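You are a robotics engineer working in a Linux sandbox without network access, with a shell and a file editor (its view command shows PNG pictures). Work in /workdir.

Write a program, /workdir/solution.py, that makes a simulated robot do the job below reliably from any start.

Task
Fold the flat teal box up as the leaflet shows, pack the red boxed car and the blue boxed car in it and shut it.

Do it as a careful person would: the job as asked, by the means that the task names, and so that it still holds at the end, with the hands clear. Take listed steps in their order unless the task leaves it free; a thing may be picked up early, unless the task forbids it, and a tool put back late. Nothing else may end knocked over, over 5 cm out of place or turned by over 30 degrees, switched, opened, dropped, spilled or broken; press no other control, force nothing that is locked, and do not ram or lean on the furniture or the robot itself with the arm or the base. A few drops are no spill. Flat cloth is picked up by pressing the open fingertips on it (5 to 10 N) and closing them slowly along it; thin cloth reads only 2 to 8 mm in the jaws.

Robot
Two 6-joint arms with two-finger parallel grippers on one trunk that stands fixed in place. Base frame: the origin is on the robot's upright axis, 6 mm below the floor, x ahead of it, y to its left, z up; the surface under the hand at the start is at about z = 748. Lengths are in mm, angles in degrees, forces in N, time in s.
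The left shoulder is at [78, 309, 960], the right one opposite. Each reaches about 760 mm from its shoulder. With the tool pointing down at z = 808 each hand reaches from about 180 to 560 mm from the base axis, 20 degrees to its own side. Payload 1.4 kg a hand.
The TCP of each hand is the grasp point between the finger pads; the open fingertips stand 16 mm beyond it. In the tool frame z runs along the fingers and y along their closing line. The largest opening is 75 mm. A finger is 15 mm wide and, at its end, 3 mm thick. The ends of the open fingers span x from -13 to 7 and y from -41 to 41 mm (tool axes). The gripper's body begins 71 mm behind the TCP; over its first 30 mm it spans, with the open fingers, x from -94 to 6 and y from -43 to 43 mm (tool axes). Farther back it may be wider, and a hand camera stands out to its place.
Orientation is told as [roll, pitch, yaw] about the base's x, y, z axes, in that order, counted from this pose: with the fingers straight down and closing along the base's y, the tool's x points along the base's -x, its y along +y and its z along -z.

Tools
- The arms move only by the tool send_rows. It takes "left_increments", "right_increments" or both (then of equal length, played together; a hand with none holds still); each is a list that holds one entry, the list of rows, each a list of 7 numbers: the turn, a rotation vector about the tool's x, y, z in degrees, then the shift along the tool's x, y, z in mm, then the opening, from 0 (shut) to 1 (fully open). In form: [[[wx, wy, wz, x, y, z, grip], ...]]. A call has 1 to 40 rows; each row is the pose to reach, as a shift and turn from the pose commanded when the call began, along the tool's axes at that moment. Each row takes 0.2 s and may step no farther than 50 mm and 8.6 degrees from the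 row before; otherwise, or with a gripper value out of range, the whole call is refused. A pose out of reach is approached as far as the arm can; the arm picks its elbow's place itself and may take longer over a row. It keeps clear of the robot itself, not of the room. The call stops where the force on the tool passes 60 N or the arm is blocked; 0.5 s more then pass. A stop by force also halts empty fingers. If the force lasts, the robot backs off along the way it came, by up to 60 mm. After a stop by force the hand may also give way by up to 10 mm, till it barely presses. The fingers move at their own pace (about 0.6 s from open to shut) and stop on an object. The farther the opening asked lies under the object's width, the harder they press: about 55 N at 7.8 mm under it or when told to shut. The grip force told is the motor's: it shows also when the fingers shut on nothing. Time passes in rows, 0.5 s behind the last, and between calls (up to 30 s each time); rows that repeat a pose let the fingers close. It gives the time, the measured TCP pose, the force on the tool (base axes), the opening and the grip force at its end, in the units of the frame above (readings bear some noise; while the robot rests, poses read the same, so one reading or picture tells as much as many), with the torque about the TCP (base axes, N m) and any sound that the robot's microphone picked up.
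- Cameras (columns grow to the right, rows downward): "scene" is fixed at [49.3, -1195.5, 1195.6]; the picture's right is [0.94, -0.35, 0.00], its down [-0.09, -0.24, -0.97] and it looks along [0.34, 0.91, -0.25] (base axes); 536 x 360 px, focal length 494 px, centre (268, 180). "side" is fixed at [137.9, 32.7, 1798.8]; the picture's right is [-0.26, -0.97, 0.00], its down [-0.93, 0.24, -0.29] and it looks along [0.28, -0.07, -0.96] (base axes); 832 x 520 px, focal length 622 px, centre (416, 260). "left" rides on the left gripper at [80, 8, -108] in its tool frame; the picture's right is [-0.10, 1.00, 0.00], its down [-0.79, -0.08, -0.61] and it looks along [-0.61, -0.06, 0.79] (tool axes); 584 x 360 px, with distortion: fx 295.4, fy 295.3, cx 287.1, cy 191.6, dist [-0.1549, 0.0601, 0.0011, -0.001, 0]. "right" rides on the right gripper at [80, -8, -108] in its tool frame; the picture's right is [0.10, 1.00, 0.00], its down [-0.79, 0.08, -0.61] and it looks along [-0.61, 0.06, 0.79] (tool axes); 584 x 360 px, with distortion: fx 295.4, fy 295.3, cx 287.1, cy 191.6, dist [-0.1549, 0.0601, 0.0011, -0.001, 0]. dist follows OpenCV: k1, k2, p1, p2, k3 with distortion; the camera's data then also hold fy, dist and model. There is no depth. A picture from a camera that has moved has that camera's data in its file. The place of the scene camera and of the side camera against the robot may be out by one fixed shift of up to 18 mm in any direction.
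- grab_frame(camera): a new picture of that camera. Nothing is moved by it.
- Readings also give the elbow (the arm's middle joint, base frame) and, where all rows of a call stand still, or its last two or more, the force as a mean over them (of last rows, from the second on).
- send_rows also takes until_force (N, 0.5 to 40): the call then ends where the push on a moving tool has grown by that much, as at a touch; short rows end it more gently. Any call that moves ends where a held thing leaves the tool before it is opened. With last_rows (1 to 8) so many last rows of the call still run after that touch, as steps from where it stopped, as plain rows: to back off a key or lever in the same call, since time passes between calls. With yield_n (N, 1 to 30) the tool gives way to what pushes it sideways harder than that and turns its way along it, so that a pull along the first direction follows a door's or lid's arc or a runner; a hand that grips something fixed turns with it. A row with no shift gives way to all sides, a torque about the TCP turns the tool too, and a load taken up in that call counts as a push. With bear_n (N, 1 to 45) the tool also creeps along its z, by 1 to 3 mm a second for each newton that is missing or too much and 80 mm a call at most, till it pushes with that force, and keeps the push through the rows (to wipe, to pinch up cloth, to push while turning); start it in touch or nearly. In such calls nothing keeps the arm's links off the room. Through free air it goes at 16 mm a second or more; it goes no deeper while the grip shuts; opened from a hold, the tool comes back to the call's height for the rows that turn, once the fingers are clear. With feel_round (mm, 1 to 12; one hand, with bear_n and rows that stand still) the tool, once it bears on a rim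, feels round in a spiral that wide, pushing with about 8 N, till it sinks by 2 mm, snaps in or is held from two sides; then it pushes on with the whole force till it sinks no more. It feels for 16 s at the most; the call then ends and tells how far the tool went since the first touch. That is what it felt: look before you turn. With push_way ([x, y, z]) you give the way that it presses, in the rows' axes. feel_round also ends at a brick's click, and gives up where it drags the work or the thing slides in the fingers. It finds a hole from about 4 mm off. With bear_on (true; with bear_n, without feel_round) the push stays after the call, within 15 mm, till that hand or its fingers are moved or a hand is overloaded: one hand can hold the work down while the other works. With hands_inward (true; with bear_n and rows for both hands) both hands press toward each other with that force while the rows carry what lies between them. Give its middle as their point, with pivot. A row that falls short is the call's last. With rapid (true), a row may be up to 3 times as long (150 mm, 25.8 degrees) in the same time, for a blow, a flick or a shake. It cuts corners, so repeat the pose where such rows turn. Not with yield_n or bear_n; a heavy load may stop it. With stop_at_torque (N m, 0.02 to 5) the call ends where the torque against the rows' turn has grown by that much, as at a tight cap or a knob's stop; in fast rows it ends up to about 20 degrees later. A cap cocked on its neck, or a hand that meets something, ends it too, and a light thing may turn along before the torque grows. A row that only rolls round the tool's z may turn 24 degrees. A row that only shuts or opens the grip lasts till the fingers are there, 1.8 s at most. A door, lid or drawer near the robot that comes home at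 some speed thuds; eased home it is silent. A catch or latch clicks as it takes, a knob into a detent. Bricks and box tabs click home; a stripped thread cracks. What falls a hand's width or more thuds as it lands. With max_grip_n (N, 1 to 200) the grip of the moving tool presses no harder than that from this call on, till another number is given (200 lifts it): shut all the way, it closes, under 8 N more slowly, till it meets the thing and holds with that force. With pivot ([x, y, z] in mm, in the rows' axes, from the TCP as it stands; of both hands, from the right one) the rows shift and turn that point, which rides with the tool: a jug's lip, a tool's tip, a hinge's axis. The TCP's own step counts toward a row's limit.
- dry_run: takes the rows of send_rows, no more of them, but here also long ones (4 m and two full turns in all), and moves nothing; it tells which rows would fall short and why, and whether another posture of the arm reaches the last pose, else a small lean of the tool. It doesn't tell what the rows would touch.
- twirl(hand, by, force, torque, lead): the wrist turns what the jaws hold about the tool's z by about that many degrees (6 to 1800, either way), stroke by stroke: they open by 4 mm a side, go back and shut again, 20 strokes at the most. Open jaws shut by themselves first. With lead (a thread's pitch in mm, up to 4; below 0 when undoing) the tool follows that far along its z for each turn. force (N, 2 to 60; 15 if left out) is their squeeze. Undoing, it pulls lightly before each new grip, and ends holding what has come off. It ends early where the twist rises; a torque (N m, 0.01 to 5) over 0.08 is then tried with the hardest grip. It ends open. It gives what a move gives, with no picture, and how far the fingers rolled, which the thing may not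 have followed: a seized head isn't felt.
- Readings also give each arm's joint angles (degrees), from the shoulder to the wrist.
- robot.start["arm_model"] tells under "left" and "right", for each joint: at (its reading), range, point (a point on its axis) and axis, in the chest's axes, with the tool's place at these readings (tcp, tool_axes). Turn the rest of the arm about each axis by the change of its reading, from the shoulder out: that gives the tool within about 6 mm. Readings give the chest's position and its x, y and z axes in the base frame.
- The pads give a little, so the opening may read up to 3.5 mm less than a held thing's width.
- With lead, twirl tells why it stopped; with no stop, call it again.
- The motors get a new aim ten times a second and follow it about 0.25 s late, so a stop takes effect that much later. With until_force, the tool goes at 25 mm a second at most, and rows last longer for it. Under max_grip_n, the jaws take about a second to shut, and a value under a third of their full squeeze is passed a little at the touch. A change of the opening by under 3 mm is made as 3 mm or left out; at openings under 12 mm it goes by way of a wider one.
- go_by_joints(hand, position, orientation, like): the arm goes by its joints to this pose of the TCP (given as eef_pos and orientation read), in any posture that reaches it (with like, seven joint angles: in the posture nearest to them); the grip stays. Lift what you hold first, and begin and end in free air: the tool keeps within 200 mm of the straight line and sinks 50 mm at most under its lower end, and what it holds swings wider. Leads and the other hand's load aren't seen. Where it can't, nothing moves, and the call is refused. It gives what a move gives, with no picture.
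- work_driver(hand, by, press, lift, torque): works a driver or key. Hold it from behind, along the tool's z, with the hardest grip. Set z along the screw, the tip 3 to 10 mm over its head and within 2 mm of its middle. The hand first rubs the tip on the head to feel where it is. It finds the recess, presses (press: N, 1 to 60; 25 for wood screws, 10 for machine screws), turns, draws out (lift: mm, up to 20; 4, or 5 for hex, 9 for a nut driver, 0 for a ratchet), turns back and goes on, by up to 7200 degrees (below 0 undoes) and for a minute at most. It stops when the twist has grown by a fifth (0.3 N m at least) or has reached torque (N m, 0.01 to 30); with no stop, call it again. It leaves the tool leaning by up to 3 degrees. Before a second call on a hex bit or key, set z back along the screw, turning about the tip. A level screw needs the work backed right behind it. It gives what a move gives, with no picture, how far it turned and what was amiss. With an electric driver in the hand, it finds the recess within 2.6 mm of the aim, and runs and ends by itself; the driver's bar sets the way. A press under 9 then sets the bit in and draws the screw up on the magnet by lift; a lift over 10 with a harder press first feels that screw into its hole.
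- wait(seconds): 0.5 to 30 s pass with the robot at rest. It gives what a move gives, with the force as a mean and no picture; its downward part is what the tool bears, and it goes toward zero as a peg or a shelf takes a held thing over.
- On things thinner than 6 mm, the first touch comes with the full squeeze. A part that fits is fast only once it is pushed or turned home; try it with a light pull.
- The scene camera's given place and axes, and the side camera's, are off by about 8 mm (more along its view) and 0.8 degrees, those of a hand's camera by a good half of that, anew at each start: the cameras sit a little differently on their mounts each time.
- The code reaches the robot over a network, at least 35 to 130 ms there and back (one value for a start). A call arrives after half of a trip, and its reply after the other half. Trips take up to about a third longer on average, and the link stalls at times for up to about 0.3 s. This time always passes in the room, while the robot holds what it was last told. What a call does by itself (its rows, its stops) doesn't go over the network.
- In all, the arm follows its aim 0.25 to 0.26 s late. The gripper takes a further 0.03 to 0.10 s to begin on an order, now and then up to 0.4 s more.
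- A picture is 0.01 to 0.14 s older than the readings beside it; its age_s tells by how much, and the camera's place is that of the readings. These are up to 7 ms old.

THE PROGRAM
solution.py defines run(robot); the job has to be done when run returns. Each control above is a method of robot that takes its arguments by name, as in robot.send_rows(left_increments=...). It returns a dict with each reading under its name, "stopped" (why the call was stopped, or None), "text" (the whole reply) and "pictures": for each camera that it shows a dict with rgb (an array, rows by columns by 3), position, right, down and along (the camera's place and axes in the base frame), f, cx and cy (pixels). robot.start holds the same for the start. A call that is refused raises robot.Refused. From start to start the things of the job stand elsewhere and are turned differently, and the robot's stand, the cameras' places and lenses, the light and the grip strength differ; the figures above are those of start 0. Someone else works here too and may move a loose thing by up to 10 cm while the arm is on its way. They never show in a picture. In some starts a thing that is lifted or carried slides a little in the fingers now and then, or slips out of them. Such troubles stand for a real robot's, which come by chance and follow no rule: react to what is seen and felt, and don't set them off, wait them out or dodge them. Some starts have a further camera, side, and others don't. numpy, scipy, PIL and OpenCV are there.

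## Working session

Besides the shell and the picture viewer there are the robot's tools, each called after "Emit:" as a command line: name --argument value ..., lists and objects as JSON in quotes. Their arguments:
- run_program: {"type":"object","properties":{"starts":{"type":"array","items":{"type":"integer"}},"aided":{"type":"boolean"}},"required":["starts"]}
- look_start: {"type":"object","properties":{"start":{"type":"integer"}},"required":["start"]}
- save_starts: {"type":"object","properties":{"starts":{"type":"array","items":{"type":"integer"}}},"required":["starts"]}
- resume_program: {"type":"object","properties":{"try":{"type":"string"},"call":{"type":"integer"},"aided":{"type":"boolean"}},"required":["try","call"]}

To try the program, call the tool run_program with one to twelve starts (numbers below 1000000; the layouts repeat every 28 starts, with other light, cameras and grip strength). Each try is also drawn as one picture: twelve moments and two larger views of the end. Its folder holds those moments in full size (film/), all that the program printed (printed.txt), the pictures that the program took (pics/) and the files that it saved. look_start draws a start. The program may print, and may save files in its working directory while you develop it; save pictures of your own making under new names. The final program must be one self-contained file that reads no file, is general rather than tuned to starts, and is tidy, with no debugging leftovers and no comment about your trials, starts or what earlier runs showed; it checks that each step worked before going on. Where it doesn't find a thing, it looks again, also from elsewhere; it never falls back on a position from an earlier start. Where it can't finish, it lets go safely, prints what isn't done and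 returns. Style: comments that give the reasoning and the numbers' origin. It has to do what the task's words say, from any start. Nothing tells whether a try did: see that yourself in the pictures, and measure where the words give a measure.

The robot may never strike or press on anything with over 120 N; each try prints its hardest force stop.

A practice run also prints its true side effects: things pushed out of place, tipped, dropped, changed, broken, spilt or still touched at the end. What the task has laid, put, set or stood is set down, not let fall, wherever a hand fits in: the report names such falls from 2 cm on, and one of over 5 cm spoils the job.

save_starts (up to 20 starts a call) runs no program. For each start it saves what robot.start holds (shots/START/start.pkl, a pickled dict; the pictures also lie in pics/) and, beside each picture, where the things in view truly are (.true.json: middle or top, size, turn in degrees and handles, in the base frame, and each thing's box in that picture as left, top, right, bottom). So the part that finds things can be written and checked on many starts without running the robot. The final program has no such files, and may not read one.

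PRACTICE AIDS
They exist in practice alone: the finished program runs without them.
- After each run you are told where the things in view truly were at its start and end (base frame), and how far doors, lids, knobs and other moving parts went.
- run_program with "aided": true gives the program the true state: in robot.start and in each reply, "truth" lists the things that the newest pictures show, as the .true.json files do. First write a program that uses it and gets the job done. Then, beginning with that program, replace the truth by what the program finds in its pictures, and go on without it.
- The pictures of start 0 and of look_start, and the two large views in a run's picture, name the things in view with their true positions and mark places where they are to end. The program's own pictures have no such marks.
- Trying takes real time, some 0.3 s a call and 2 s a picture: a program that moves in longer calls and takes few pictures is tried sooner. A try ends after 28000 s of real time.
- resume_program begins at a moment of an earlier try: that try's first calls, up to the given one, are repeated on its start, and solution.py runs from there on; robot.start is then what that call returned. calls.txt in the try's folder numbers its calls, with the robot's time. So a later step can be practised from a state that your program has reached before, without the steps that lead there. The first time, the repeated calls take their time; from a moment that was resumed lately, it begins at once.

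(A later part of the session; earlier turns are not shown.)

Emit:
run_program --starts '[347,344,375,372,373,379,387,342,343,346,348,349]' --aided true

```text
start 347: the program ran to its end; ended at 881 s after 468 calls; force stops 0; side effects: none; picture: runs/116_start347/film.png
truly, at the start (base frame, mm): flat teal box middle [431.0, 50.0, 746.0], turned -77.0 degrees; boxed car middle [522.0, 270.0, 759.0], turned 51.0 degrees; flat teal box inside top [433.0, 51.0, 748.0], turned -77.0 degrees; boxed car middle [559.0, -209.0, 760.0], turned 80.0 degrees; block battery middle [282.0, 507.0, 755.0], turned -85.0 degrees; battery cover middle [289.0, 428.0, 757.0], turned -85.0 degrees; square mast middle [425.0, 480.0, 824.0], turned -85.0 degrees; knurled top nut middle [266.0, 581.0, 756.0], turned -175.0 degrees; white lamp pod middle [254.0, 670.0, 757.0], turned -85.0 degrees; carburetor middle [409.0, -405.0, 758.0], turned -85.0 degrees; crank pulley middle [406.0, -325.0, 753.0], turned -85.0 degrees; start tree base middle [405.0, 649.0, 764.0], turned -85.0 degrees; finned valve cover middle [518.0, -395.0, 754.0], turned -85.0 degrees; intake manifold middle [516.0, -315.0, 757.0], turned -85.0 degrees; start tree leaflet middle [603.0, 666.0, 878.0], turned -85.0 degrees; flat teal box left front ear middle [319.0, 125.0, 746.0], turned to -0.0 degrees (shut 90.0, open 0.0)
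truly, at the end (base frame, mm): flat teal box middle [332.0, 36.0, 746.0], turned -156.0 degrees; boxed car middle [363.0, 40.0, 762.0], turned -67.0 degrees; flat teal box inside top [333.0, 34.0, 748.0], turned -156.0 degrees; boxed car middle [307.0, 20.0, 762.0], turned -65.0 degrees; crank pulley middle [406.0, -325.0, 753.0], turned -85.0 degrees; flat teal box wall top middle [305.0, 96.0, 790.0], turned to 88.2 degrees (shut 90.0, open 0.0); flat teal box left front ear middle [351.0, 116.0, 768.0], turned to 89.5 degrees (shut 90.0, open 0.0); flat teal box front wall middle [304.0, 99.0, 768.0], turned to 89.3 degrees (shut 90.0, open 0.0); battery cover middle [289.0, 428.0, 757.0], turned -85.0 degrees; flat teal box inner wall middle [307.0, 93.0, 768.0], turned to 90.8 degrees (shut 90.0, open 0.0); flat teal box lid flap middle [309.0, 89.0, 770.0], turned to 85.5 degrees (shut 90.0, open 0.0); carburetor middle [409.0, -405.0, 758.0], turned -85.0 degrees; flat teal box right front ear middle [260.0, 76.0, 768.0], turned to 89.5 degrees (shut 90.0, open 0.0); square mast middle [425.0, 480.0, 824.0], turned -85.0 degrees; flat teal box left side middle [402.0, 66.0, 768.0], turned to 89.3 degrees (shut 90.0, open 0.0); flat teal box right back ear middle [310.0, -46.0, 768.0], turned to 89.3 degrees (shut 90.0, open 0.0)
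truly, parts that move: flat teal box left front ear turns from 90 (shut) to 0 (open) degrees: -0 at the start, -54.6 to 148.3 on the way, 89.5 at the end; flat teal box left side turns from 90 (shut) to 0 (open) degrees: 0 at the start, 0 to 154.2 on the way, 89.3 at the end; flat teal box right front ear turns from 90 (shut) to 0 (open) degrees: -0 at the start, -1.7 to 145.5 on the way, 89.5 at the end; flat teal box left back ear turns from 90 (shut) to 0 (open) degrees: 0 at the start, -54.6 to 172 on the way, 89.3 at the end; flat teal box front wall turns from 90 (shut) to 0 (open) degrees: -0 at the start, -0 to 90.7 on the way, 89.3 at the end; flat teal box wall top turns from 90 (shut) to 0 (open) degrees: -0 at the start, -0 to 89.4 on the way, 88.2 at the end; flat teal box inner wall turns from 90 (shut) to 0 (open) degrees: 0 at the start, 0 to 120.3 on the way, 90.8 at the end; flat teal box back wall turns from 90 (shut) to 0 (open) degrees: -0 at the start, -0.9 to 90.6 on the way, 87.1 at the end

start 344: the program ran to its end; ended at 1114 s after 674 calls; force stops 2, the hardest at 60 N; side effects: none; picture: runs/116_start344/film.png
truly, at the start (base frame, mm): flat teal box middle [438.0, 54.0, 739.0], turned -74.0 degrees; boxed car middle [377.0, 239.0, 753.0], turned 134.0 degrees; flat teal box inside top [440.0, 55.0, 741.0], turned -74.0 degrees; boxed car middle [518.0, -223.0, 753.0], turned -34.0 degrees; carburetor middle [352.0, -401.0, 750.0], turned -95.0 degrees; finned valve cover middle [462.0, -410.0, 747.0], turned -95.0 degrees; flat teal box left front ear middle [322.0, 123.0, 739.0], turned to -0.0 degrees (shut 90.0, open 0.0); crank pulley middle [364.0, -321.0, 747.0], turned -95.0 degrees; flat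 teal box left side middle [411.0, 148.0, 739.0], turned to 0.0 degrees (shut 90.0, open 0.0); intake manifold middle [473.0, -330.0, 750.0], turned -95.0 degrees; flat teal box wall top middle [327.0, 22.0, 739.0], turned to -0.0 degrees (shut 90.0, open 0.0); flat teal box inner wall middle [304.0, 15.0, 739.0], turned to 0.0 degrees (shut 90.0, open 0.0); flat teal box front wall middle [351.0, 29.0, 739.0], turned to -0.0 degrees (shut 90.0, open 0.0); model engine leaflet middle [630.0, -554.0, 870.0], turned -95.0 degrees; flat teal box left back ear middle [498.0, 173.0, 739.0], turned to 0.0 degrees (shut 90.0, open 0.0); flat teal box right front ear middle [376.0, -66.0, 739.0], turned to -0.0 degrees (shut 90.0, open 0.0)
truly, at the end (base frame, mm): flat teal box middle [337.0, 43.0, 739.0], turned -157.0 degrees; boxed car middle [366.0, 46.0, 756.0], turned 114.0 degrees; flat teal box inside top [338.0, 41.0, 741.0], turned -157.0 degrees; boxed car middle [312.0, 25.0, 756.0], turned 113.0 degrees; crank pulley middle [364.0, -321.0, 747.0], turned -95.0 degrees; flat teal box wall top middle [311.0, 103.0, 782.0], turned to 87.9 degrees (shut 90.0, open 0.0); flat teal box left front ear middle [357.0, 123.0, 761.0], turned to 89.5 degrees (shut 90.0, open 0.0); carburetor middle [352.0, -401.0, 750.0], turned -95.0 degrees; flat teal box front wall middle [310.0, 106.0, 761.0], turned to 89.3 degrees (shut 90.0, open 0.0); flat teal box inner wall middle [313.0, 100.0, 761.0], turned to 91.1 degrees (shut 90.0, open 0.0); flat teal box lid flap middle [315.0, 96.0, 762.0], turned to 85.4 degrees (shut 90.0, open 0.0); battery cover middle [375.0, 440.0, 750.0], turned -95.0 degrees; intake manifold middle [473.0, -330.0, 750.0], turned -95.0 degrees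; flat teal box right front ear middle [266.0, 84.0, 761.0], turned to 89.5 degrees (shut 90.0, open 0.0); flat teal box left side middle [408.0, 73.0, 761.0], turned to 89.3 degrees (shut 90.0, open 0.0); flat teal box left lid wing middle [404.0, 66.0, 765.0], turned to 94.1 degrees (shut 90.0, open 0.0)
truly, parts that move: flat teal box left front ear turns from 90 (shut) to 0 (open) degrees: -0 at the start, -47.6 to 143.7 on the way, 89.5 at the end; flat teal box left side turns from 90 (shut) to 0 (open) degrees: 0 at the start, 0 to 152.2 on the way, 89.3 at the end; flat teal box wall top turns from 90 (shut) to 0 (open) degrees: -0 at the start, -0 to 89.2 on the way, 87.9 at the end; flat teal box inner wall turns from 90 (shut) to 0 (open) degrees: 0 at the start, 0 to 121.7 on the way, 91.1 at the end; flat teal box front wall turns from 90 (shut) to 0 (open) degrees: -0 at the start, -0 to 90.7 on the way, 89.3 at the end; flat teal box left back ear turns from 90 (shut) to 0 (open) degrees: 0 at the start, -47.6 to 172 on the way, 89.4 at the end; flat teal box right front ear turns from 90 (shut) to 0 (open) degrees: -0 at the start, -1.2 to 148 on the way, 89.5 at the end; flat teal box back wall turns from 90 (shut) to 0 (open) degrees: -0 at the start, -1.4 to 90.6 on the way, 87.2 at the end

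start 375: the program ran to its end; ended at 915 s after 505 calls; force stops 0; side effects: none; picture: runs/116_start375/film.png
truly, at the start (base frame, mm): flat teal box middle [431.0, 50.0, 746.0], turned -77.0 degrees; boxed car middle [522.0, 270.0, 759.0], turned 51.0 degrees; flat teal box inside top [433.0, 51.0, 748.0], turned -77.0 degrees; boxed car middle [559.0, -209.0, 760.0], turned 80.0 degrees; block battery middle [282.0, 507.0, 755.0], turned -85.0 degrees; battery cover middle [289.0, 428.0, 757.0], turned -85.0 degrees; square mast middle [425.0, 480.0, 824.0], turned -85.0 degrees; knurled top nut middle [266.0, 581.0, 756.0], turned -175.0 degrees; white lamp pod middle [254.0, 670.0, 757.0], turned -85.0 degrees; carburetor middle [409.0, -405.0, 758.0], turned -85.0 degrees; start tree base middle [405.0, 649.0, 764.0], turned -85.0 degrees; crank pulley middle [406.0, -325.0, 753.0], turned -85.0 degrees; finned valve cover middle [518.0, -395.0, 754.0], turned -85.0 degrees; intake manifold middle [516.0, -315.0, 757.0], turned -85.0 degrees; start tree leaflet middle [603.0, 666.0, 878.0], turned -85.0 degrees; flat teal box left front ear middle [319.0, 125.0, 746.0], turned to -0.0 degrees (shut 90.0, open 0.0)
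truly, at the end (base frame, mm): flat teal box middle [330.0, 32.0, 746.0], turned -157.0 degrees; boxed car middle [359.0, 39.0, 762.0], turned -68.0 degrees; flat teal box inside top [331.0, 30.0, 748.0], turned -157.0 degrees; boxed car middle [307.0, 16.0, 762.0], turned -67.0 degrees; crank pulley middle [406.0, -325.0, 753.0], turned -85.0 degrees; flat teal box wall top middle [304.0, 93.0, 790.0], turned to 89.1 degrees (shut 90.0, open 0.0); flat teal box left front ear middle [350.0, 112.0, 768.0], turned to 89.5 degrees (shut 90.0, open 0.0); flat teal box front wall middle [303.0, 96.0, 768.0], turned to 89.3 degrees (shut 90.0, open 0.0); battery cover middle [289.0, 428.0, 757.0], turned -85.0 degrees; flat teal box inner wall middle [306.0, 89.0, 768.0], turned to 90.0 degrees (shut 90.0, open 0.0); flat teal box lid flap middle [308.0, 85.0, 768.0], turned to 84.8 degrees (shut 90.0, open 0.0); carburetor middle [409.0, -405.0, 758.0], turned -85.0 degrees; flat teal box right front ear middle [259.0, 73.0, 768.0], turned to 89.5 degrees (shut 90.0, open 0.0); square mast middle [425.0, 480.0, 824.0], turned -85.0 degrees; flat teal box right back ear middle [307.0, -49.0, 768.0], turned to 89.4 degrees (shut 90.0, open 0.0); flat teal box left side middle [401.0, 61.0, 768.0], turned to 89.5 degrees (shut 90.0, open 0.0)
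truly, parts that move: flat teal box left front ear turns from 90 (shut) to 0 (open) degrees: -0 at the start, -51.8 to 142.3 on the way, 89.5 at the end; flat teal box left side turns from 90 (shut) to 0 (open) degrees: 0 at the start, 0 to 153.4 on the way, 89.5 at the end; flat teal box right front ear turns from 90 (shut) to 0 (open) degrees: -0 at the start, -0.1 to 144.1 on the way, 89.5 at the end; flat teal box left back ear turns from 90 (shut) to 0 (open) degrees: 0 at the start, -51.8 to 172 on the way, 89.3 at the end; flat teal box front wall turns from 90 (shut) to 0 (open) degrees: -0 at the start, -0 to 90.8 on the way, 89.3 at the end; flat teal box wall top turns from 90 (shut) to 0 (open) degrees: -0 at the start, -0 to 90.1 on the way, 89.1 at the end; flat teal box inner wall turns from 90 (shut) to 0 (open) degrees: 0 at the start, 0 to 119.6 on the way, 90 at the end; flat teal box back wall turns from 90 (shut) to 0 (open) degrees: -0 at the start, -1.4 to 90.6 on the way, 87.2 at the end

start 372: the program ran to its end; ended at 968 s after 557 calls; force stops 0; side effects: none; picture: runs/116_start372/film.png
truly, at the start (base frame, mm): flat teal box middle [438.0, 54.0, 739.0], turned -74.0 degrees; boxed car middle [377.0, 239.0, 753.0], turned 134.0 degrees; flat teal box inside top [440.0, 55.0, 741.0], turned -74.0 degrees; boxed car middle [518.0, -223.0, 753.0], turned -34.0 degrees; carburetor middle [352.0, -401.0, 750.0], turned -95.0 degrees; flat teal box left front ear middle [322.0, 123.0, 739.0], turned to -0.0 degrees (shut 90.0, open 0.0); finned valve cover middle [462.0, -410.0, 747.0], turned -95.0 degrees; flat teal box left side middle [411.0, 148.0, 739.0], turned to 0.0 degrees (shut 90.0, open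 0.0); flat teal box wall top middle [327.0, 22.0, 739.0], turned to -0.0 degrees (shut 90.0, open 0.0); flat teal box front wall middle [351.0, 29.0, 739.0], turned to -0.0 degrees (shut 90.0, open 0.0); flat teal box inner wall middle [304.0, 15.0, 739.0], turned to 0.0 degrees (shut 90.0, open 0.0); crank pulley middle [364.0, -321.0, 747.0], turned -95.0 degrees; intake manifold middle [473.0, -330.0, 750.0], turned -95.0 degrees; model engine leaflet middle [630.0, -553.0, 870.0], turned -95.0 degrees; flat teal box left back ear middle [498.0, 173.0, 739.0], turned to 0.0 degrees (shut 90.0, open 0.0); flat teal box right front ear middle [376.0, -66.0, 739.0], turned to -0.0 degrees (shut 90.0, open 0.0)
truly, at the end (base frame, mm): flat teal box middle [339.0, 38.0, 739.0], turned -157.0 degrees; boxed car middle [367.0, 44.0, 756.0], turned 112.0 degrees; flat teal box inside top [340.0, 37.0, 741.0], turned -157.0 degrees; boxed car middle [316.0, 22.0, 756.0], turned 113.0 degrees; crank pulley middle [364.0, -321.0, 747.0], turned -95.0 degrees; flat teal box wall top middle [313.0, 99.0, 782.0], turned to 91.3 degrees (shut 90.0, open 0.0); flat teal box left front ear middle [359.0, 118.0, 761.0], turned to 89.5 degrees (shut 90.0, open 0.0); carburetor middle [352.0, -401.0, 750.0], turned -95.0 degrees; flat teal box front wall middle [312.0, 102.0, 761.0], turned to 89.3 degrees (shut 90.0, open 0.0); flat teal box inner wall middle [315.0, 96.0, 761.0], turned to 87.7 degrees (shut 90.0, open 0.0); flat teal box lid flap middle [317.0, 92.0, 759.0], turned to 83.9 degrees (shut 90.0, open 0.0); battery cover middle [375.0, 440.0, 750.0], turned -95.0 degrees; intake manifold middle [473.0, -330.0, 750.0], turned -95.0 degrees; flat teal box right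 front ear middle [268.0, 80.0, 761.0], turned to 89.5 degrees (shut 90.0, open 0.0); flat teal box right back ear middle [316.0, -43.0, 761.0], turned to 89.3 degrees (shut 90.0, open 0.0); flat teal box left side middle [410.0, 68.0, 761.0], turned to 89.7 degrees (shut 90.0, open 0.0)
truly, parts that move: flat teal box left front ear turns from 90 (shut) to 0 (open) degrees: -0 at the start, -75.2 to 139.4 on the way, 89.5 at the end; flat teal box left side turns from 90 (shut) to 0 (open) degrees: 0 at the start, 0 to 159.8 on the way, 89.7 at the end; flat teal box wall top turns from 90 (shut) to 0 (open) degrees: -0 at the start, -0 to 97.3 on the way, 91.3 at the end; flat teal box front wall turns from 90 (shut) to 0 (open) degrees: -0 at the start, -0 to 90.7 on the way, 89.3 at the end; flat teal box inner wall turns from 90 (shut) to 0 (open) degrees: 0 at the start, 0 to 119.8 on the way, 87.7 at the end; flat teal box left back ear turns from 90 (shut) to 0 (open) degrees: 0 at the start, -75.1 to 169.2 on the way, 89.3 at the end; flat teal box right front ear turns from 90 (shut) to 0 (open) degrees: -0 at the start, -2.6 to 148.9 on the way, 89.5 at the end; flat teal box back wall turns from 90 (shut) to 0 (open) degrees: -0 at the start, -2.4 to 90.6 on the way, 87.3 at the end

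start 373: the program ran to its end; ended at 873 s after 512 calls; force stops 0; side effects: none; picture: runs/116_start373/film.png
truly, at the start (base frame, mm): flat teal box middle [420.0, 21.0, 739.0], turned -75.0 degrees; boxed car middle [446.0, 237.0, 752.0], turned 171.0 degrees; flat teal box inside top [421.0, 22.0, 741.0], turned -75.0 degrees; boxed car middle [377.0, -180.0, 752.0], turned 25.0 degrees; flat teal box left side middle [394.0, 116.0, 739.0], turned to 0.0 degrees (shut 90.0, open 0.0); flat teal box left front ear middle [305.0, 92.0, 739.0], turned to -0.0 degrees (shut 90.0, open 0.0); flat teal box right front ear middle [356.0, -97.0, 739.0], turned to -0.0 degrees (shut 90.0, open 0.0); flat teal box left back ear middle [481.0, 139.0, 739.0], turned to 0.0 degrees (shut 90.0, open 0.0); flat teal box inner wall middle [284.0, -15.0, 739.0], turned to 0.0 degrees (shut 90.0, open 0.0); flat teal box wall top middle [308.0, -9.0, 739.0], turned to -0.0 degrees (shut 90.0, open 0.0); flat teal box front wall middle [332.0, -2.0, 739.0], turned to -0.0 degrees (shut 90.0, open 0.0); square mast middle [419.0, 443.0, 830.0], turned -87.0 degrees; flat teal box right side middle [445.0, -73.0, 739.0], turned to 0.0 degrees (shut 90.0, open 0.0); battery cover middle [281.0, 394.0, 752.0], turned -87.0 degrees; flat teal box back wall middle [508.0, 45.0, 739.0], turned to -0.0 degrees (shut 90.0, open 0.0); flat teal box left lid wing middle [570.0, 153.0, 739.0], turned to 0.0 degrees (shut 90.0, open 0.0)
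truly, at the end (base frame, mm): flat teal box middle [336.0, 37.0, 739.0], turned -158.0 degrees; boxed car middle [365.0, 43.0, 755.0], turned 112.0 degrees; flat teal box inside top [336.0, 36.0, 741.0], turned -158.0 degrees; boxed car middle [312.0, 19.0, 755.0], turned 113.0 degrees; square mast middle [419.0, 443.0, 830.0], turned -87.0 degrees; battery cover middle [281.0, 394.0, 752.0], turned -87.0 degrees; crank pulley middle [377.0, -361.0, 747.0], turned -87.0 degrees; flat teal box wall top middle [311.0, 99.0, 783.0], turned to 88.4 degrees (shut 90.0, open 0.0); flat teal box left front ear middle [357.0, 117.0, 761.0], turned to 89.5 degrees (shut 90.0, open 0.0); flat teal box front wall middle [310.0, 102.0, 761.0], turned to 89.3 degrees (shut 90.0, open 0.0); flat teal box inner wall middle [313.0, 95.0, 761.0], turned to 90.6 degrees (shut 90.0, open 0.0); flat teal box lid flap middle [314.0, 91.0, 762.0], turned to 85.1 degrees (shut 90.0, open 0.0); flat teal box right front ear middle [265.0, 80.0, 761.0], turned to 89.5 degrees (shut 90.0, open 0.0); carburetor middle [377.0, -442.0, 751.0], turned -87.0 degrees; intake manifold middle [487.0, -355.0, 750.0], turned -87.0 degrees; block battery middle [276.0, 474.0, 748.0], turned -87.0 degrees
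truly, parts that move: flat teal box left side turns from 90 (shut) to 0 (open) degrees: 0 at the start, 0 to 150.7 on the way, 89.7 at the end; flat teal box left front ear turns from 90 (shut) to 0 (open) degrees: -0 at the start, -42.5 to 146 on the way, 89.5 at the end; flat teal box right front ear turns from 90 (shut) to 0 (open) degrees: -0 at the start, -0.7 to 146.9 on the way, 89.5 at the end; flat teal box left back ear turns from 90 (shut) to 0 (open) degrees: 0 at the start, -42.5 to 172 on the way, 91.1 at the end; flat teal box inner wall turns from 90 (shut) to 0 (open) degrees: 0 at the start, 0 to 119 on the way, 90.6 at the end; flat teal box wall top turns from 90 (shut) to 0 (open) degrees: -0 at the start, -0 to 89.8 on the way, 88.4 at the end; flat teal box front wall turns from 90 (shut) to 0 (open) degrees: -0 at the start, -0 to 90.8 on the way, 89.3 at the end; flat teal box right side turns from 90 (shut) to 0 (open) degrees: 0 at the start, 0 to 134.5 on the way, 89.6 at the end

start 379: the program ran to its end; ended at 870 s after 484 calls; force stops 0; side effects: none; picture: runs/116_start379/film.png
truly, at the start (base frame, mm): flat teal box middle [441.0, 126.0, 743.0], turned -82.0 degrees; boxed car middle [302.0, 301.0, 755.0], turned -27.0 degrees; flat teal box inside top [442.0, 126.0, 744.0], turned -82.0 degrees; boxed car middle [479.0, -93.0, 755.0], turned 3.0 degrees; flat teal box left side middle [427.0, 223.0, 743.0], turned to 0.0 degrees (shut 90.0, open 0.0); flat teal box left front ear middle [335.0, 210.0, 743.0], turned to -0.0 degrees (shut 90.0, open 0.0); carburetor middle [378.0, -335.0, 754.0], turned -85.0 degrees; flat teal box left back ear middle [516.0, 235.0, 743.0], turned to 0.0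 degrees (shut 90.0, open 0.0); crank pulley middle [377.0, -255.0, 750.0], turned -85.0 degrees; flat teal box front wall middle [351.0, 113.0, 743.0], turned to -0.0 degrees (shut 90.0, open 0.0); flat teal box wall top middle [326.0, 110.0, 743.0], turned to -0.0 degrees (shut 90.0, open 0.0); flat teal box inner wall middle [302.0, 107.0, 743.0], turned to 0.0 degrees (shut 90.0, open 0.0); flat teal box back wall middle [531.0, 138.0, 743.0], turned to -0.0 degrees (shut 90.0, open 0.0); finned valve cover middle [488.0, -326.0, 751.0], turned -85.0 degrees; flat teal box left lid wing middle [606.0, 238.0, 743.0], turned to 0.0 degrees (shut 90.0, open 0.0); square mast middle [402.0, 550.0, 823.0], turned -85.0 degrees
truly, at the end (base frame, mm): flat teal box middle [340.0, 33.0, 743.0], turned -156.0 degrees; boxed car middle [371.0, 39.0, 758.0], turned -67.0 degrees; flat teal box inside top [341.0, 32.0, 744.0], turned -156.0 degrees; boxed car middle [316.0, 16.0, 758.0], turned 115.0 degrees; crank pulley middle [377.0, -255.0, 750.0], turned -85.0 degrees; carburetor middle [378.0, -335.0, 754.0], turned -85.0 degrees; flat teal box wall top middle [314.0, 94.0, 786.0], turned to 89.7 degrees (shut 90.0, open 0.0); flat teal box left front ear middle [359.0, 114.0, 765.0], turned to 89.5 degrees (shut 90.0, open 0.0); flat teal box front wall middle [312.0, 97.0, 765.0], turned to 89.3 degrees (shut 90.0, open 0.0); flat teal box inner wall middle [315.0, 90.0, 765.0], turned to 89.4 degrees (shut 90.0, open 0.0); flat teal box lid flap middle [317.0, 86.0, 763.0], turned to 84.4 degrees (shut 90.0, open 0.0); intake manifold middle [486.0, -246.0, 753.0], turned -86.0 degrees; flat teal box right front ear middle [268.0, 74.0, 765.0], turned to 89.5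 degrees (shut 90.0, open 0.0); finned valve cover middle [488.0, -326.0, 751.0], turned -85.0 degrees; flat teal box right back ear middle [319.0, -48.0, 764.0], turned to 89.5 degrees (shut 90.0, open 0.0); flat teal box left side middle [410.0, 64.0, 765.0], turned to 89.7 degrees (shut 90.0, open 0.0)
truly, parts that move: flat teal box left side turns from 90 (shut) to 0 (open) degrees: 0 at the start, 0 to 149.1 on the way, 89.7 at the end; flat teal box left front ear turns from 90 (shut) to 0 (open) degrees: -0 at the start, -36.8 to 151.3 on the way, 89.5 at the end; flat teal box left back ear turns from 90 (shut) to 0 (open) degrees: 0 at the start, -36.7 to 172 on the way, 90.1 at the end; flat teal box front wall turns from 90 (shut) to 0 (open) degrees: -0 at the start, -0 to 90.7 on the way, 89.3 at the end; flat teal box wall top turns from 90 (shut) to 0 (open) degrees: -0 at the start, -0 to 91.1 on the way, 89.7 at the end; flat teal box inner wall turns from 90 (shut) to 0 (open) degrees: 0 at the start, 0 to 121.2 on the way, 89.4 at the end; flat teal box back wall turns from 90 (shut) to 0 (open) degrees: -0 at the start, -1.3 to 90.6 on the way, 87.2 at the end; flat teal box left lid wing turns from 90 (shut) to 0 (open) degrees: 0 at the start, 0 to 172 on the way, 93.5 at the end

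start 387: the program ran to its end; ended at 993 s after 543 calls; force stops 0; side effects: boxed car was dropped, not set down; boxed car was let fall 18 cm into its place; picture: runs/116_start387/film.png
truly, at the start (base frame, mm): flat teal box middle [390.0, 33.0, 739.0], turned -60.0 degrees; boxed car middle [359.0, 291.0, 751.0], turned -158.0 degrees; flat teal box inside top [391.0, 34.0, 740.0], turned -60.0 degrees; boxed car middle [378.0, -188.0, 751.0], turned -164.0 degrees; square mast middle [386.0, 437.0, 821.0], turned -83.0 degrees; flat teal box inner wall middle [268.0, -36.0, 739.0], turned to 0.0 degrees (shut 90.0, open 0.0); flat teal box wall top middle [290.0, -24.0, 739.0], turned to -0.0 degrees (shut 90.0, open 0.0); flat teal box front wall middle [311.0, -12.0, 739.0], turned to -0.0 degrees (shut 90.0, open 0.0); block battery middle [242.0, 461.0, 748.0], turned -83.0 degrees; knurled top nut middle [224.0, 534.0, 749.0], turned -173.0 degrees; flat teal box right front ear middle [358.0, -98.0, 739.0], turned to -0.0 degrees (shut 90.0, open 0.0); battery cover middle [252.0, 381.0, 750.0], turned -83.0 degrees; flat teal box left front ear middle [261.0, 72.0, 739.0], turned to -0.0 degrees (shut 90.0, open 0.0); white lamp pod middle [210.0, 623.0, 749.0], turned -83.0 degrees; flat teal box right side middle [439.0, -52.0, 739.0], turned to 0.0 degrees (shut 90.0, open 0.0); start tree base middle [361.0, 606.0, 757.0], turned -83.0 degrees
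truly, at the end (base frame, mm): flat teal box middle [340.0, 44.0, 739.0], turned -156.0 degrees; boxed car middle [345.0, 284.0, 751.0], turned 164.0 degrees; flat teal box inside top [341.0, 42.0, 740.0], turned -156.0 degrees; boxed car middle [315.0, 29.0, 754.0], turned -66.0 degrees; square mast middle [386.0, 437.0, 821.0], turned -83.0 degrees; battery cover middle [252.0, 381.0, 750.0], turned -83.0 degrees; flat teal box wall top middle [313.0, 104.0, 782.0], turned to 88.4 degrees (shut 90.0, open 0.0); flat teal box left front ear middle [358.0, 124.0, 761.0], turned to 89.5 degrees (shut 90.0, open 0.0); crank pulley middle [389.0, -368.0, 746.0], turned -83.0 degrees; flat teal box front wall middle [311.0, 107.0, 761.0], turned to 89.3 degrees (shut 90.0, open 0.0); flat teal box inner wall middle [314.0, 100.0, 761.0], turned to 90.6 degrees (shut 90.0, open 0.0); flat teal box lid flap middle [316.0, 96.0, 762.0], turned to 85.5 degrees (shut 90.0, open 0.0); block battery middle [242.0, 461.0, 748.0], turned -83.0 degrees; flat teal box left side middle [410.0, 75.0, 761.0], turned to 89.3 degrees (shut 90.0, open 0.0); flat teal box left lid wing middle [407.0, 69.0, 765.0], turned to 92.3 degrees (shut 90.0, open 0.0); flat teal box right back ear middle [320.0, -38.0, 761.0], turned to 89.4 degrees (shut 90.0, open 0.0)
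truly, parts that move: flat teal box inner wall turns from 90 (shut) to 0 (open) degrees: 0 at the start, 0 to 121.6 on the way, 90.6 at the end; flat teal box wall top turns from 90 (shut) to 0 (open) degrees: -0 at the start, -0 to 89.9 on the way, 88.4 at the end; flat teal box front wall turns from 90 (shut) to 0 (open) degrees: -0 at the start, -0 to 90.7 on the way, 89.3 at the end; flat teal box right front ear turns from 90 (shut) to 0 (open) degrees: -0 at the start, -0.8 to 147.1 on the way, 89.5 at the end; flat teal box left front ear turns from 90 (shut) to 0 (open) degrees: -0 at the start, -35.7 to 150.9 on the way, 89.5 at the end; flat teal box right side turns from 90 (shut) to 0 (open) degrees: 0 at the start, 0 to 134.6 on the way, 89.3 at the end; flat teal box left back ear turns from 90 (shut) to 0 (open) degrees: 0 at the start, -35.7 to 172 on the way, 89.4 at the end; flat teal box left side turns from 90 (shut) to 0 (open) degrees: 0 at the start, 0 to 148.8 on the way, 89.3 at the end

start 342: the program ran to its end; ended at 958 s after 537 calls; force stops 0; side effects: none; picture: runs/116_start342/film.png
truly, at the start (base frame, mm): flat teal box middle [438.0, -33.0, 737.0], turned -83.0 degrees; boxed car middle [379.0, 178.0, 750.0], turned -63.0 degrees; flat teal box inside top [440.0, -33.0, 738.0], turned -83.0 degrees; boxed car middle [303.0, -311.0, 751.0], turned -69.0 degrees; knurled top nut middle [337.0, 501.0, 746.0], turned 173.0 degrees; block battery middle [338.0, 425.0, 745.0], turned -97.0 degrees; white lamp pod middle [344.0, 591.0, 747.0], turned -97.0 degrees; square mast middle [473.0, 370.0, 815.0], turned -97.0 degrees; flat teal box right front ear middle [358.0, -142.0, 737.0], turned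 to -0.0 degrees (shut 90.0, open 0.0); start tree base middle [487.0, 539.0, 754.0], turned -97.0 degrees; battery cover middle [329.0, 346.0, 747.0], turned -97.0 degrees; flat teal box right side middle [450.0, -131.0, 737.0], turned to 0.0 degrees (shut 90.0, open 0.0); intake manifold middle [402.0, -427.0, 746.0], turned -97.0 degrees; crank pulley middle [293.0, -415.0, 744.0], turned -97.0 degrees; flat teal box front wall middle [348.0, -44.0, 737.0], turned to -0.0 degrees (shut 90.0, open 0.0); flat teal box wall top middle [323.0, -47.0, 737.0], turned to -0.0 degrees (shut 90.0, open 0.0)
truly, at the end (base frame, mm): flat teal box middle [338.0, 30.0, 737.0], turned -154.0 degrees; boxed car middle [363.0, 44.0, 753.0], turned -64.0 degrees; flat teal box inside top [339.0, 29.0, 738.0], turned -154.0 degrees; boxed car middle [312.0, 16.0, 753.0], turned 116.0 degrees; battery cover middle [329.0, 346.0, 747.0], turned -97.0 degrees; square mast middle [473.0, 370.0, 815.0], turned -97.0 degrees; flat teal box wall top middle [309.0, 90.0, 780.0], turned to 91.1 degrees (shut 90.0, open 0.0); flat teal box left front ear middle [354.0, 111.0, 758.0], turned to 89.5 degrees (shut 90.0, open 0.0); crank pulley middle [293.0, -415.0, 744.0], turned -97.0 degrees; flat teal box front wall middle [308.0, 93.0, 758.0], turned to 89.3 degrees (shut 90.0, open 0.0); flat teal box inner wall middle [311.0, 87.0, 758.0], turned to 87.9 degrees (shut 90.0, open 0.0); block battery middle [338.0, 425.0, 745.0], turned -97.0 degrees; flat teal box lid flap middle [313.0, 82.0, 756.0], turned to 84.0 degrees (shut 90.0, open 0.0); intake manifold middle [402.0, -427.0, 746.0], turned -97.0 degrees; flat teal box right front ear middle [265.0, 69.0, 758.0], turned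 to 89.5 degrees (shut 90.0, open 0.0); flat teal box right back ear middle [319.0, -52.0, 758.0], turned to 89.3 degrees (shut 90.0, open 0.0)
truly, parts that move: flat teal box right front ear turns from 90 (shut) to 0 (open) degrees: -0 at the start, -0.9 to 147.8 on the way, 89.5 at the end; flat teal box right side turns from 90 (shut) to 0 (open) degrees: 0 at the start, 0 to 134.6 on the way, 89.7 at the end; flat teal box front wall turns from 90 (shut) to 0 (open) degrees: -0 at the start, -0 to 90.7 on the way, 89.3 at the end; flat teal box wall top turns from 90 (shut) to 0 (open) degrees: -0 at the start, -0 to 92.6 on the way, 91.1 at the end; flat teal box left front ear turns from 90 (shut) to 0 (open) degrees: -0 at the start, -75.5 to 151.1 on the way, 89.5 at the end; flat teal box inner wall turns from 90 (shut) to 0 (open) degrees: 0 at the start, 0 to 119.9 on the way, 87.9 at the end; flat teal box left side turns from 90 (shut) to 0 (open) degrees: 0 at the start, 0 to 160 on the way, 89.7 at the end; flat teal box left back ear turns from 90 (shut) to 0 (open) degrees: 0 at the start, -75.4 to 172 on the way, 89.4 at the end

start 343: the program ran to its end; ended at 856 s after 484 calls; force stops 0; side effects: none; picture: runs/116_start343/film.png
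truly, at the start (base frame, mm): flat teal box middle [393.0, -36.0, 733.0], turned -126.0 degrees; boxed car middle [394.0, 193.0, 745.0], turned 61.0 degrees; flat teal box inside top [395.0, -37.0, 734.0], turned -126.0 degrees; boxed car middle [303.0, -206.0, 745.0], turned 164.0 degrees; flat teal box left front ear middle [376.0, 98.0, 733.0], turned to -0.0 degrees (shut 90.0, open 0.0); flat teal box inner wall middle [280.0, 46.0, 733.0], turned to 0.0 degrees (shut 90.0, open 0.0); flat teal box wall top middle [300.0, 32.0, 733.0], turned to -0.0 degrees (shut 90.0, open 0.0); flat teal box front wall middle [320.0, 17.0, 733.0], turned to -0.0 degrees (shut 90.0, open 0.0); flat teal box right back ear middle [408.0, -168.0, 733.0], turned to 0.0 degrees (shut 90.0, open 0.0); flat teal box right side middle [335.0, -116.0, 733.0], turned to 0.0 degrees (shut 90.0, open 0.0); flat teal box left side middle [451.0, 43.0, 733.0], turned to 0.0 degrees (shut 90.0, open 0.0); flat teal box right front ear middle [261.0, -61.0, 733.0], turned to -0.0 degrees (shut 90.0, open 0.0); flat teal box right lid wing middle [486.0, -213.0, 733.0], turned to 0.0 degrees (shut 90.0, open 0.0); flat teal box back wall middle [467.0, -90.0, 733.0], turned to -0.0 degrees (shut 90.0, open 0.0); crank pulley middle [317.0, -392.0, 740.0], turned -96.0 degrees; flat teal box left back ear middle [524.0, -10.0, 733.0], turned to 0.0 degrees (shut 90.0, open 0.0)
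truly, at the end (base frame, mm): flat teal box middle [330.0, 32.0, 733.0], turned -155.0 degrees; boxed car middle [363.0, 38.0, 748.0], turned -65.0 degrees; flat teal box inside top [331.0, 31.0, 734.0], turned -155.0 degrees; boxed car middle [306.0, 18.0, 748.0], turned -66.0 degrees; battery cover middle [341.0, 369.0, 745.0], turned -96.0 degrees; flat teal box wall top middle [303.0, 92.0, 776.0], turned to 90.3 degrees (shut 90.0, open 0.0); crank pulley middle [317.0, -392.0, 740.0], turned -96.0 degrees; flat teal box left front ear middle [348.0, 113.0, 754.0], turned to 89.5 degrees (shut 90.0, open 0.0); square mast middle [484.0, 395.0, 824.0], turned -96.0 degrees; flat teal box front wall middle [301.0, 95.0, 754.0], turned to 89.3 degrees (shut 90.0, open 0.0); flat teal box inner wall middle [304.0, 89.0, 754.0], turned to 88.8 degrees (shut 90.0, open 0.0); flat teal box lid flap middle [306.0, 85.0, 752.0], turned to 83.9 degrees (shut 90.0, open 0.0); intake manifold middle [426.0, -403.0, 743.0], turned -96.0 degrees; flat teal box right front ear middle [258.0, 71.0, 754.0], turned to 89.5 degrees (shut 90.0, open 0.0); block battery middle [349.0, 448.0, 741.0], turned -96.0 degrees; flat teal box left side middle [400.0, 64.0, 754.0], turned to 89.7 degrees (shut 90.0, open 0.0)
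truly, parts that move: flat teal box left front ear turns from 90 (shut) to 0 (open) degrees: -0 at the start, -75.6 to 138.6 on the way, 89.5 at the end; flat teal box inner wall turns from 90 (shut) to 0 (open) degrees: 0 at the start, 0 to 119 on the way, 88.8 at the end; flat teal box wall top turns from 90 (shut) to 0 (open) degrees: -0 at the start, -0 to 91.7 on the way, 90.3 at the end; flat teal box front wall turns from 90 (shut) to 0 (open) degrees: -0 at the start, -0 to 90.7 on the way, 89.3 at the end; flat teal box right back ear turns from 90 (shut) to 0 (open) degrees: 0 at the start, -2.1 to 172 on the way, 89.4 at the end; flat teal box right side turns from 90 (shut) to 0 (open) degrees: 0 at the start, 0 to 135.4 on the way, 89.7 at the end; flat teal box left side turns from 90 (shut) to 0 (open) degrees: 0 at the start, 0 to 160.1 on the way, 89.7 at the end; flat teal box right front ear turns from 90 (shut) to 0 (open) degrees: -0 at the start, -2.1 to 145.2 on the way, 89.5 at the end

start 346: the program ran to its end; ended at 815 s after 450 calls; force stops 0; side effects: none; picture: runs/116_start346/film.png
truly, at the start (base frame, mm): flat teal box middle [437.0, 51.0, 733.0], turned -69.0 degrees; boxed car middle [372.0, 260.0, 747.0], turned 45.0 degrees; flat teal box inside top [438.0, 51.0, 735.0], turned -69.0 degrees; boxed car middle [398.0, -154.0, 747.0], turned -94.0 degrees; flat teal box left side middle [402.0, 142.0, 733.0], turned to 0.0 degrees (shut 90.0, open 0.0); flat teal box left front ear middle [315.0, 110.0, 733.0], turned to -0.0 degrees (shut 90.0, open 0.0); flat teal box left back ear middle [486.0, 174.0, 733.0], turned to 0.0 degrees (shut 90.0, open 0.0); carburetor middle [353.0, -407.0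, 745.0], turned -91.0 degrees; flat teal box front wall middle [352.0, 19.0, 733.0], turned to -0.0 degrees (shut 90.0, open 0.0); flat teal box wall top middle [328.0, 10.0, 733.0], turned to -0.0 degrees (shut 90.0, open 0.0); flat teal box inner wall middle [306.0, 1.0, 733.0], turned to 0.0 degrees (shut 90.0, open 0.0); crank pulley middle [360.0, -327.0, 741.0], turned -91.0 degrees; battery cover middle [325.0, 434.0, 744.0], turned -91.0 degrees; flat teal box back wall middle [522.0, 83.0, 733.0], turned to -0.0 degrees (shut 90.0, open 0.0); flat teal box left lid wing middle [573.0, 196.0, 733.0], turned to 0.0 degrees (shut 90.0, open 0.0); square mast middle [465.0, 471.0, 814.0], turned -91.0 degrees
truly, at the end (base frame, mm): flat teal box middle [380.0, 53.0, 733.0], turned -165.0 degrees; boxed car middle [489.0, 212.0, 747.0], turned 1.0 degrees; flat teal box inside top [381.0, 51.0, 735.0], turned -165.0 degrees; boxed car middle [255.0, -247.0, 748.0], turned -90.0 degrees; crank pulley middle [360.0, -327.0, 741.0], turned -91.0 degrees; flat teal box wall top middle [363.0, 116.0, 777.0], turned to 76.1 degrees (shut 90.0, open 0.0); flat teal box front wall middle [362.0, 120.0, 755.0], turned to 89.5 degrees (shut 90.0, open 0.0); carburetor middle [353.0, -407.0, 745.0], turned -91.0 degrees; flat teal box inner wall middle [364.0, 113.0, 757.0], turned to 102.6 degrees (shut 90.0, open 0.0); flat teal box right front ear middle [315.0, 103.0, 755.0], turned to 89.5 degrees (shut 90.0, open 0.0); flat teal box right lid wing middle [342.0, -143.0, 734.0], turned to 1.4 degrees (shut 90.0, open 0.0); flat teal box left front ear middle [411.0, 129.0, 755.0], turned to 89.5 degrees (shut 90.0, open 0.0); flat teal box lid flap middle [448.0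, -196.0, 733.0], turned to 0.1 degrees (shut 90.0, open 0.0); intake manifold middle [470.0, -329.0, 743.0], turned -91.0 degrees; battery cover middle [325.0, 434.0, 744.0], turned -91.0 degrees; flat teal box lid middle [427.0, -117.0, 733.0], turned to 0.0 degrees (shut 90.0, open 0.0)
truly, parts that move: flat teal box left side turns from 90 (shut) to 0 (open) degrees: 0 at the start, 0 to 160.1 on the way, 88.8 at the end; flat teal box left front ear turns from 90 (shut) to 0 (open) degrees: -0 at the start, -75.7 to 140.5 on the way, 89.5 at the end; flat teal box left back ear turns from 90 (shut) to 0 (open) degrees: 0 at the start, -75.7 to 172 on the way, 90.5 at the end; flat teal box front wall turns from 90 (shut) to 0 (open) degrees: -0 at the start, -0 to 90.7 on the way, 89.5 at the end; flat teal box wall top turns from 90 (shut) to 0 (open) degrees: -0 at the start, -0 to 85.5 on the way, 76.1 at the end; flat teal box inner wall turns from 90 (shut) to 0 (open) degrees: 0 at the start, 0 to 119.8 on the way, 102.6 at the end; flat teal box back wall turns from 90 (shut) to 0 (open) degrees: -0 at the start, -1 to 4.4 on the way, -0 at the end; flat teal box left lid wing turns from 90 (shut) to 0 (open) degrees: 0 at the start, 0 to 0 on the way, 0 at the end
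FAILED 6

start 348: the program ran to its end; ended at 900 s after 520 calls; force stops 0; side effects: none; picture: runs/116_start348/film.png
truly, at the start (base frame, mm): flat teal box middle [339.0, -14.0, 735.0], turned -123.0 degrees; boxed car middle [435.0, 141.0, 747.0], turned 158.0 degrees; flat teal box inside top [340.0, -15.0, 737.0], turned -123.0 degrees; boxed car middle [397.0, -258.0, 747.0], turned -84.0 degrees; flat teal box right back ear middle [362.0, -145.0, 735.0], turned to 0.0 degrees (shut 90.0, open 0.0); flat teal box right lid wing middle [442.0, -185.0, 735.0], turned to 0.0 degrees (shut 90.0, open 0.0); flat teal box left front ear middle [314.0, 118.0, 735.0], turned to -0.0 degrees (shut 90.0, open 0.0); flat teal box right side middle [286.0, -97.0, 735.0], turned to 0.0 degrees (shut 90.0, open 0.0); flat teal box left side middle [392.0, 68.0, 735.0], turned to 0.0 degrees (shut 90.0, open 0.0); flat teal box wall top middle [242.0, 48.0, 735.0], turned to -0.0 degrees (shut 90.0, open 0.0); flat teal box front wall middle [263.0, 35.0, 735.0], turned to -0.0 degrees (shut 90.0, open 0.0); flat teal box inner wall middle [221.0, 62.0, 735.0], turned to 0.0 degrees (shut 90.0, open 0.0); flat teal box back wall middle [415.0, -63.0, 735.0], turned to -0.0 degrees (shut 90.0, open 0.0); flat teal box lid middle [487.0, -109.0, 735.0], turned to -0.0 degrees (shut 90.0, open 0.0); flat teal box right front ear middle [208.0, -47.0, 735.0], turned to -0.0 degrees (shut 90.0, open 0.0); intake manifold middle [385.0, -429.0, 746.0], turned -92.0 degrees
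truly, at the end (base frame, mm): flat teal box middle [330.0, 33.0, 735.0], turned -155.0 degrees; boxed car middle [360.0, 42.0, 750.0], turned 115.0 degrees; flat teal box inside top [330.0, 32.0, 737.0], turned -155.0 degrees; boxed car middle [306.0, 16.0, 750.0], turned -64.0 degrees; square mast middle [398.0, 371.0, 815.0], turned -92.0 degrees; battery cover middle [256.0, 337.0, 746.0], turned -92.0 degrees; flat teal box wall top middle [301.0, 93.0, 778.0], turned to 88.0 degrees (shut 90.0, open 0.0); flat teal box left front ear middle [346.0, 114.0, 757.0], turned to 89.5 degrees (shut 90.0, open 0.0); flat teal box front wall middle [300.0, 96.0, 757.0], turned to 89.3 degrees (shut 90.0, open 0.0); flat teal box inner wall middle [303.0, 90.0, 757.0], turned to 91.1 degrees (shut 90.0, open 0.0); flat teal box lid flap middle [305.0, 86.0, 758.0], turned to 85.3 degrees (shut 90.0, open 0.0); block battery middle [260.0, 417.0, 744.0], turned -92.0 degrees; intake manifold middle [385.0, -429.0, 746.0], turned -92.0 degrees; flat teal box right front ear middle [257.0, 72.0, 757.0], turned to 89.5 degrees (shut 90.0, open 0.0); flat teal box left side middle [399.0, 66.0, 757.0], turned to 89.4 degrees (shut 90.0, open 0.0); flat teal box left lid wing middle [396.0, 60.0, 760.0], turned to 91.7 degrees (shut 90.0, open 0.0)
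truly, parts that move: flat teal box right back ear turns from 90 (shut) to 0 (open) degrees: 0 at the start, -2.1 to 172 on the way, 89.3 at the end; flat teal box right lid wing turns from 90 (shut) to 0 (open) degrees: 0 at the start, 0 to 172 on the way, 92.6 at the end; flat teal box left front ear turns from 90 (shut) to 0 (open) degrees: -0 at the start, -39.1 to 151.5 on the way, 89.5 at the end; flat teal box right side turns from 90 (shut) to 0 (open) degrees: 0 at the start, 0 to 135.5 on the way, 89.4 at the end; flat teal box left side turns from 90 (shut) to 0 (open) degrees: 0 at the start, 0 to 149.8 on the way, 89.4 at the end; flat teal box wall top turns from 90 (shut) to 0 (open) degrees: -0 at the start, -0 to 89.4 on the way, 88 at the end; flat teal box front wall turns from 90 (shut) to 0 (open) degrees: -0 at the start, -0 to 90.7 on the way, 89.3 at the end; flat teal box inner wall turns from 90 (shut) to 0 (open) degrees: 0 at the start, 0 to 121.4 on the way, 91.1 at the end

start 349: the program ran to its end; ended at 914 s after 516 calls; force stops 0; side effects: none; picture: runs/116_start349/film.png
truly, at the start (base frame, mm): flat teal box middle [307.0, -11.0, 739.0], turned -65.0 degrees; boxed car middle [397.0, 241.0, 752.0], turned 119.0 degrees; flat teal box inside top [308.0, -10.0, 740.0], turned -65.0 degrees; boxed car middle [343.0, -238.0, 752.0], turned 57.0 degrees; flat teal box right side middle [349.0, -100.0, 739.0], turned to 0.0 degrees (shut 90.0, open 0.0); flat teal box left back ear middle [346.0, 116.0, 739.0], turned to 0.0 degrees (shut 90.0, open 0.0); flat teal box right front ear middle [265.0, -139.0, 739.0], turned to -0.0 degrees (shut 90.0, open 0.0); flat teal box left side middle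 [265.0, 78.0, 739.0], turned to 0.0 degrees (shut 90.0, open 0.0); flat teal box right back ear middle [430.0, -61.0, 739.0], turned to 0.0 degrees (shut 90.0, open 0.0); intake manifold middle [387.0, -393.0, 749.0], turned -92.0 degrees; flat teal box left lid wing middle [431.0, 145.0, 739.0], turned to 0.0 degrees (shut 90.0, open 0.0); flat teal box back wall middle [389.0, 28.0, 739.0], turned to -0.0 degrees (shut 90.0, open 0.0); flat teal box left front ear middle [181.0, 37.0, 739.0], turned to -0.0 degrees (shut 90.0, open 0.0); flat teal box lid middle [466.0, 65.0, 739.0], turned to -0.0 degrees (shut 90.0, open 0.0); flat teal box front wall middle [225.0, -50.0, 739.0], turned to -0.0 degrees (shut 90.0, open 0.0); flat teal box right lid wing middle [506.0, -14.0, 739.0], turned to 0.0 degrees (shut 90.0, open 0.0)
truly, at the end (base frame, mm): flat teal box middle [335.0, 33.0, 739.0], turned -155.0 degrees; boxed car middle [363.0, 41.0, 755.0], turned 115.0 degrees; flat teal box inside top [335.0, 31.0, 740.0], turned -155.0 degrees; boxed car middle [312.0, 15.0, 755.0], turned 115.0 degrees; square mast middle [399.0, 408.0, 817.0], turned -92.0 degrees; battery cover middle [258.0, 373.0, 750.0], turned -92.0 degrees; flat teal box wall top middle [307.0, 93.0, 782.0], turned to 88.6 degrees (shut 90.0, open 0.0); flat teal box left front ear middle [351.0, 114.0, 761.0], turned to 89.5 degrees (shut 90.0, open 0.0); intake manifold middle [387.0, -393.0, 749.0], turned -92.0 degrees; flat teal box front wall middle [305.0, 96.0, 761.0], turned to 89.3 degrees (shut 90.0, open 0.0); flat teal box inner wall middle [308.0, 89.0, 761.0], turned to 90.4 degrees (shut 90.0, open 0.0); flat teal box lid flap middle [310.0, 85.0, 758.0], turned to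 83.9 degrees (shut 90.0, open 0.0); flat teal box right front ear middle [262.0, 72.0, 761.0], turned to 89.5 degrees (shut 90.0, open 0.0); block battery middle [261.0, 453.0, 748.0], turned -92.0 degrees; carburetor middle [269.0, -468.0, 751.0], turned -92.0 degrees; flat teal box right back ear middle [315.0, -49.0, 760.0], turned to 89.5 degrees (shut 90.0, open 0.0)
truly, parts that move: flat teal box right side turns from 90 (shut) to 0 (open) degrees: 0 at the start, 0 to 127.9 on the way, 89.7 at the end; flat teal box left back ear turns from 90 (shut) to 0 (open) degrees: 0 at the start, -47.6 to 172 on the way, 89.5 at the end; flat teal box right front ear turns from 90 (shut) to 0 (open) degrees: -0 at the start, -0 to 149.6 on the way, 89.5 at the end; flat teal box left side turns from 90 (shut) to 0 (open) degrees: 0 at the start, 0 to 152.2 on the way, 89.7 at the end; flat teal box right back ear turns from 90 (shut) to 0 (open) degrees: 0 at the start, -0.4 to 172 on the way, 89.5 at the end; flat teal box left lid wing turns from 90 (shut) to 0 (open) degrees: 0 at the start, 0 to 172 on the way, 90.5 at the end; flat teal box back wall turns from 90 (shut) to 0 (open) degrees: -0 at the start, -0.9 to 90.7 on the way, 87.3 at the end; flat teal box left front ear turns from 90 (shut) to 0 (open) degrees: -0 at the start, -47.7 to 146.5 on the way, 89.5 at the end
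```

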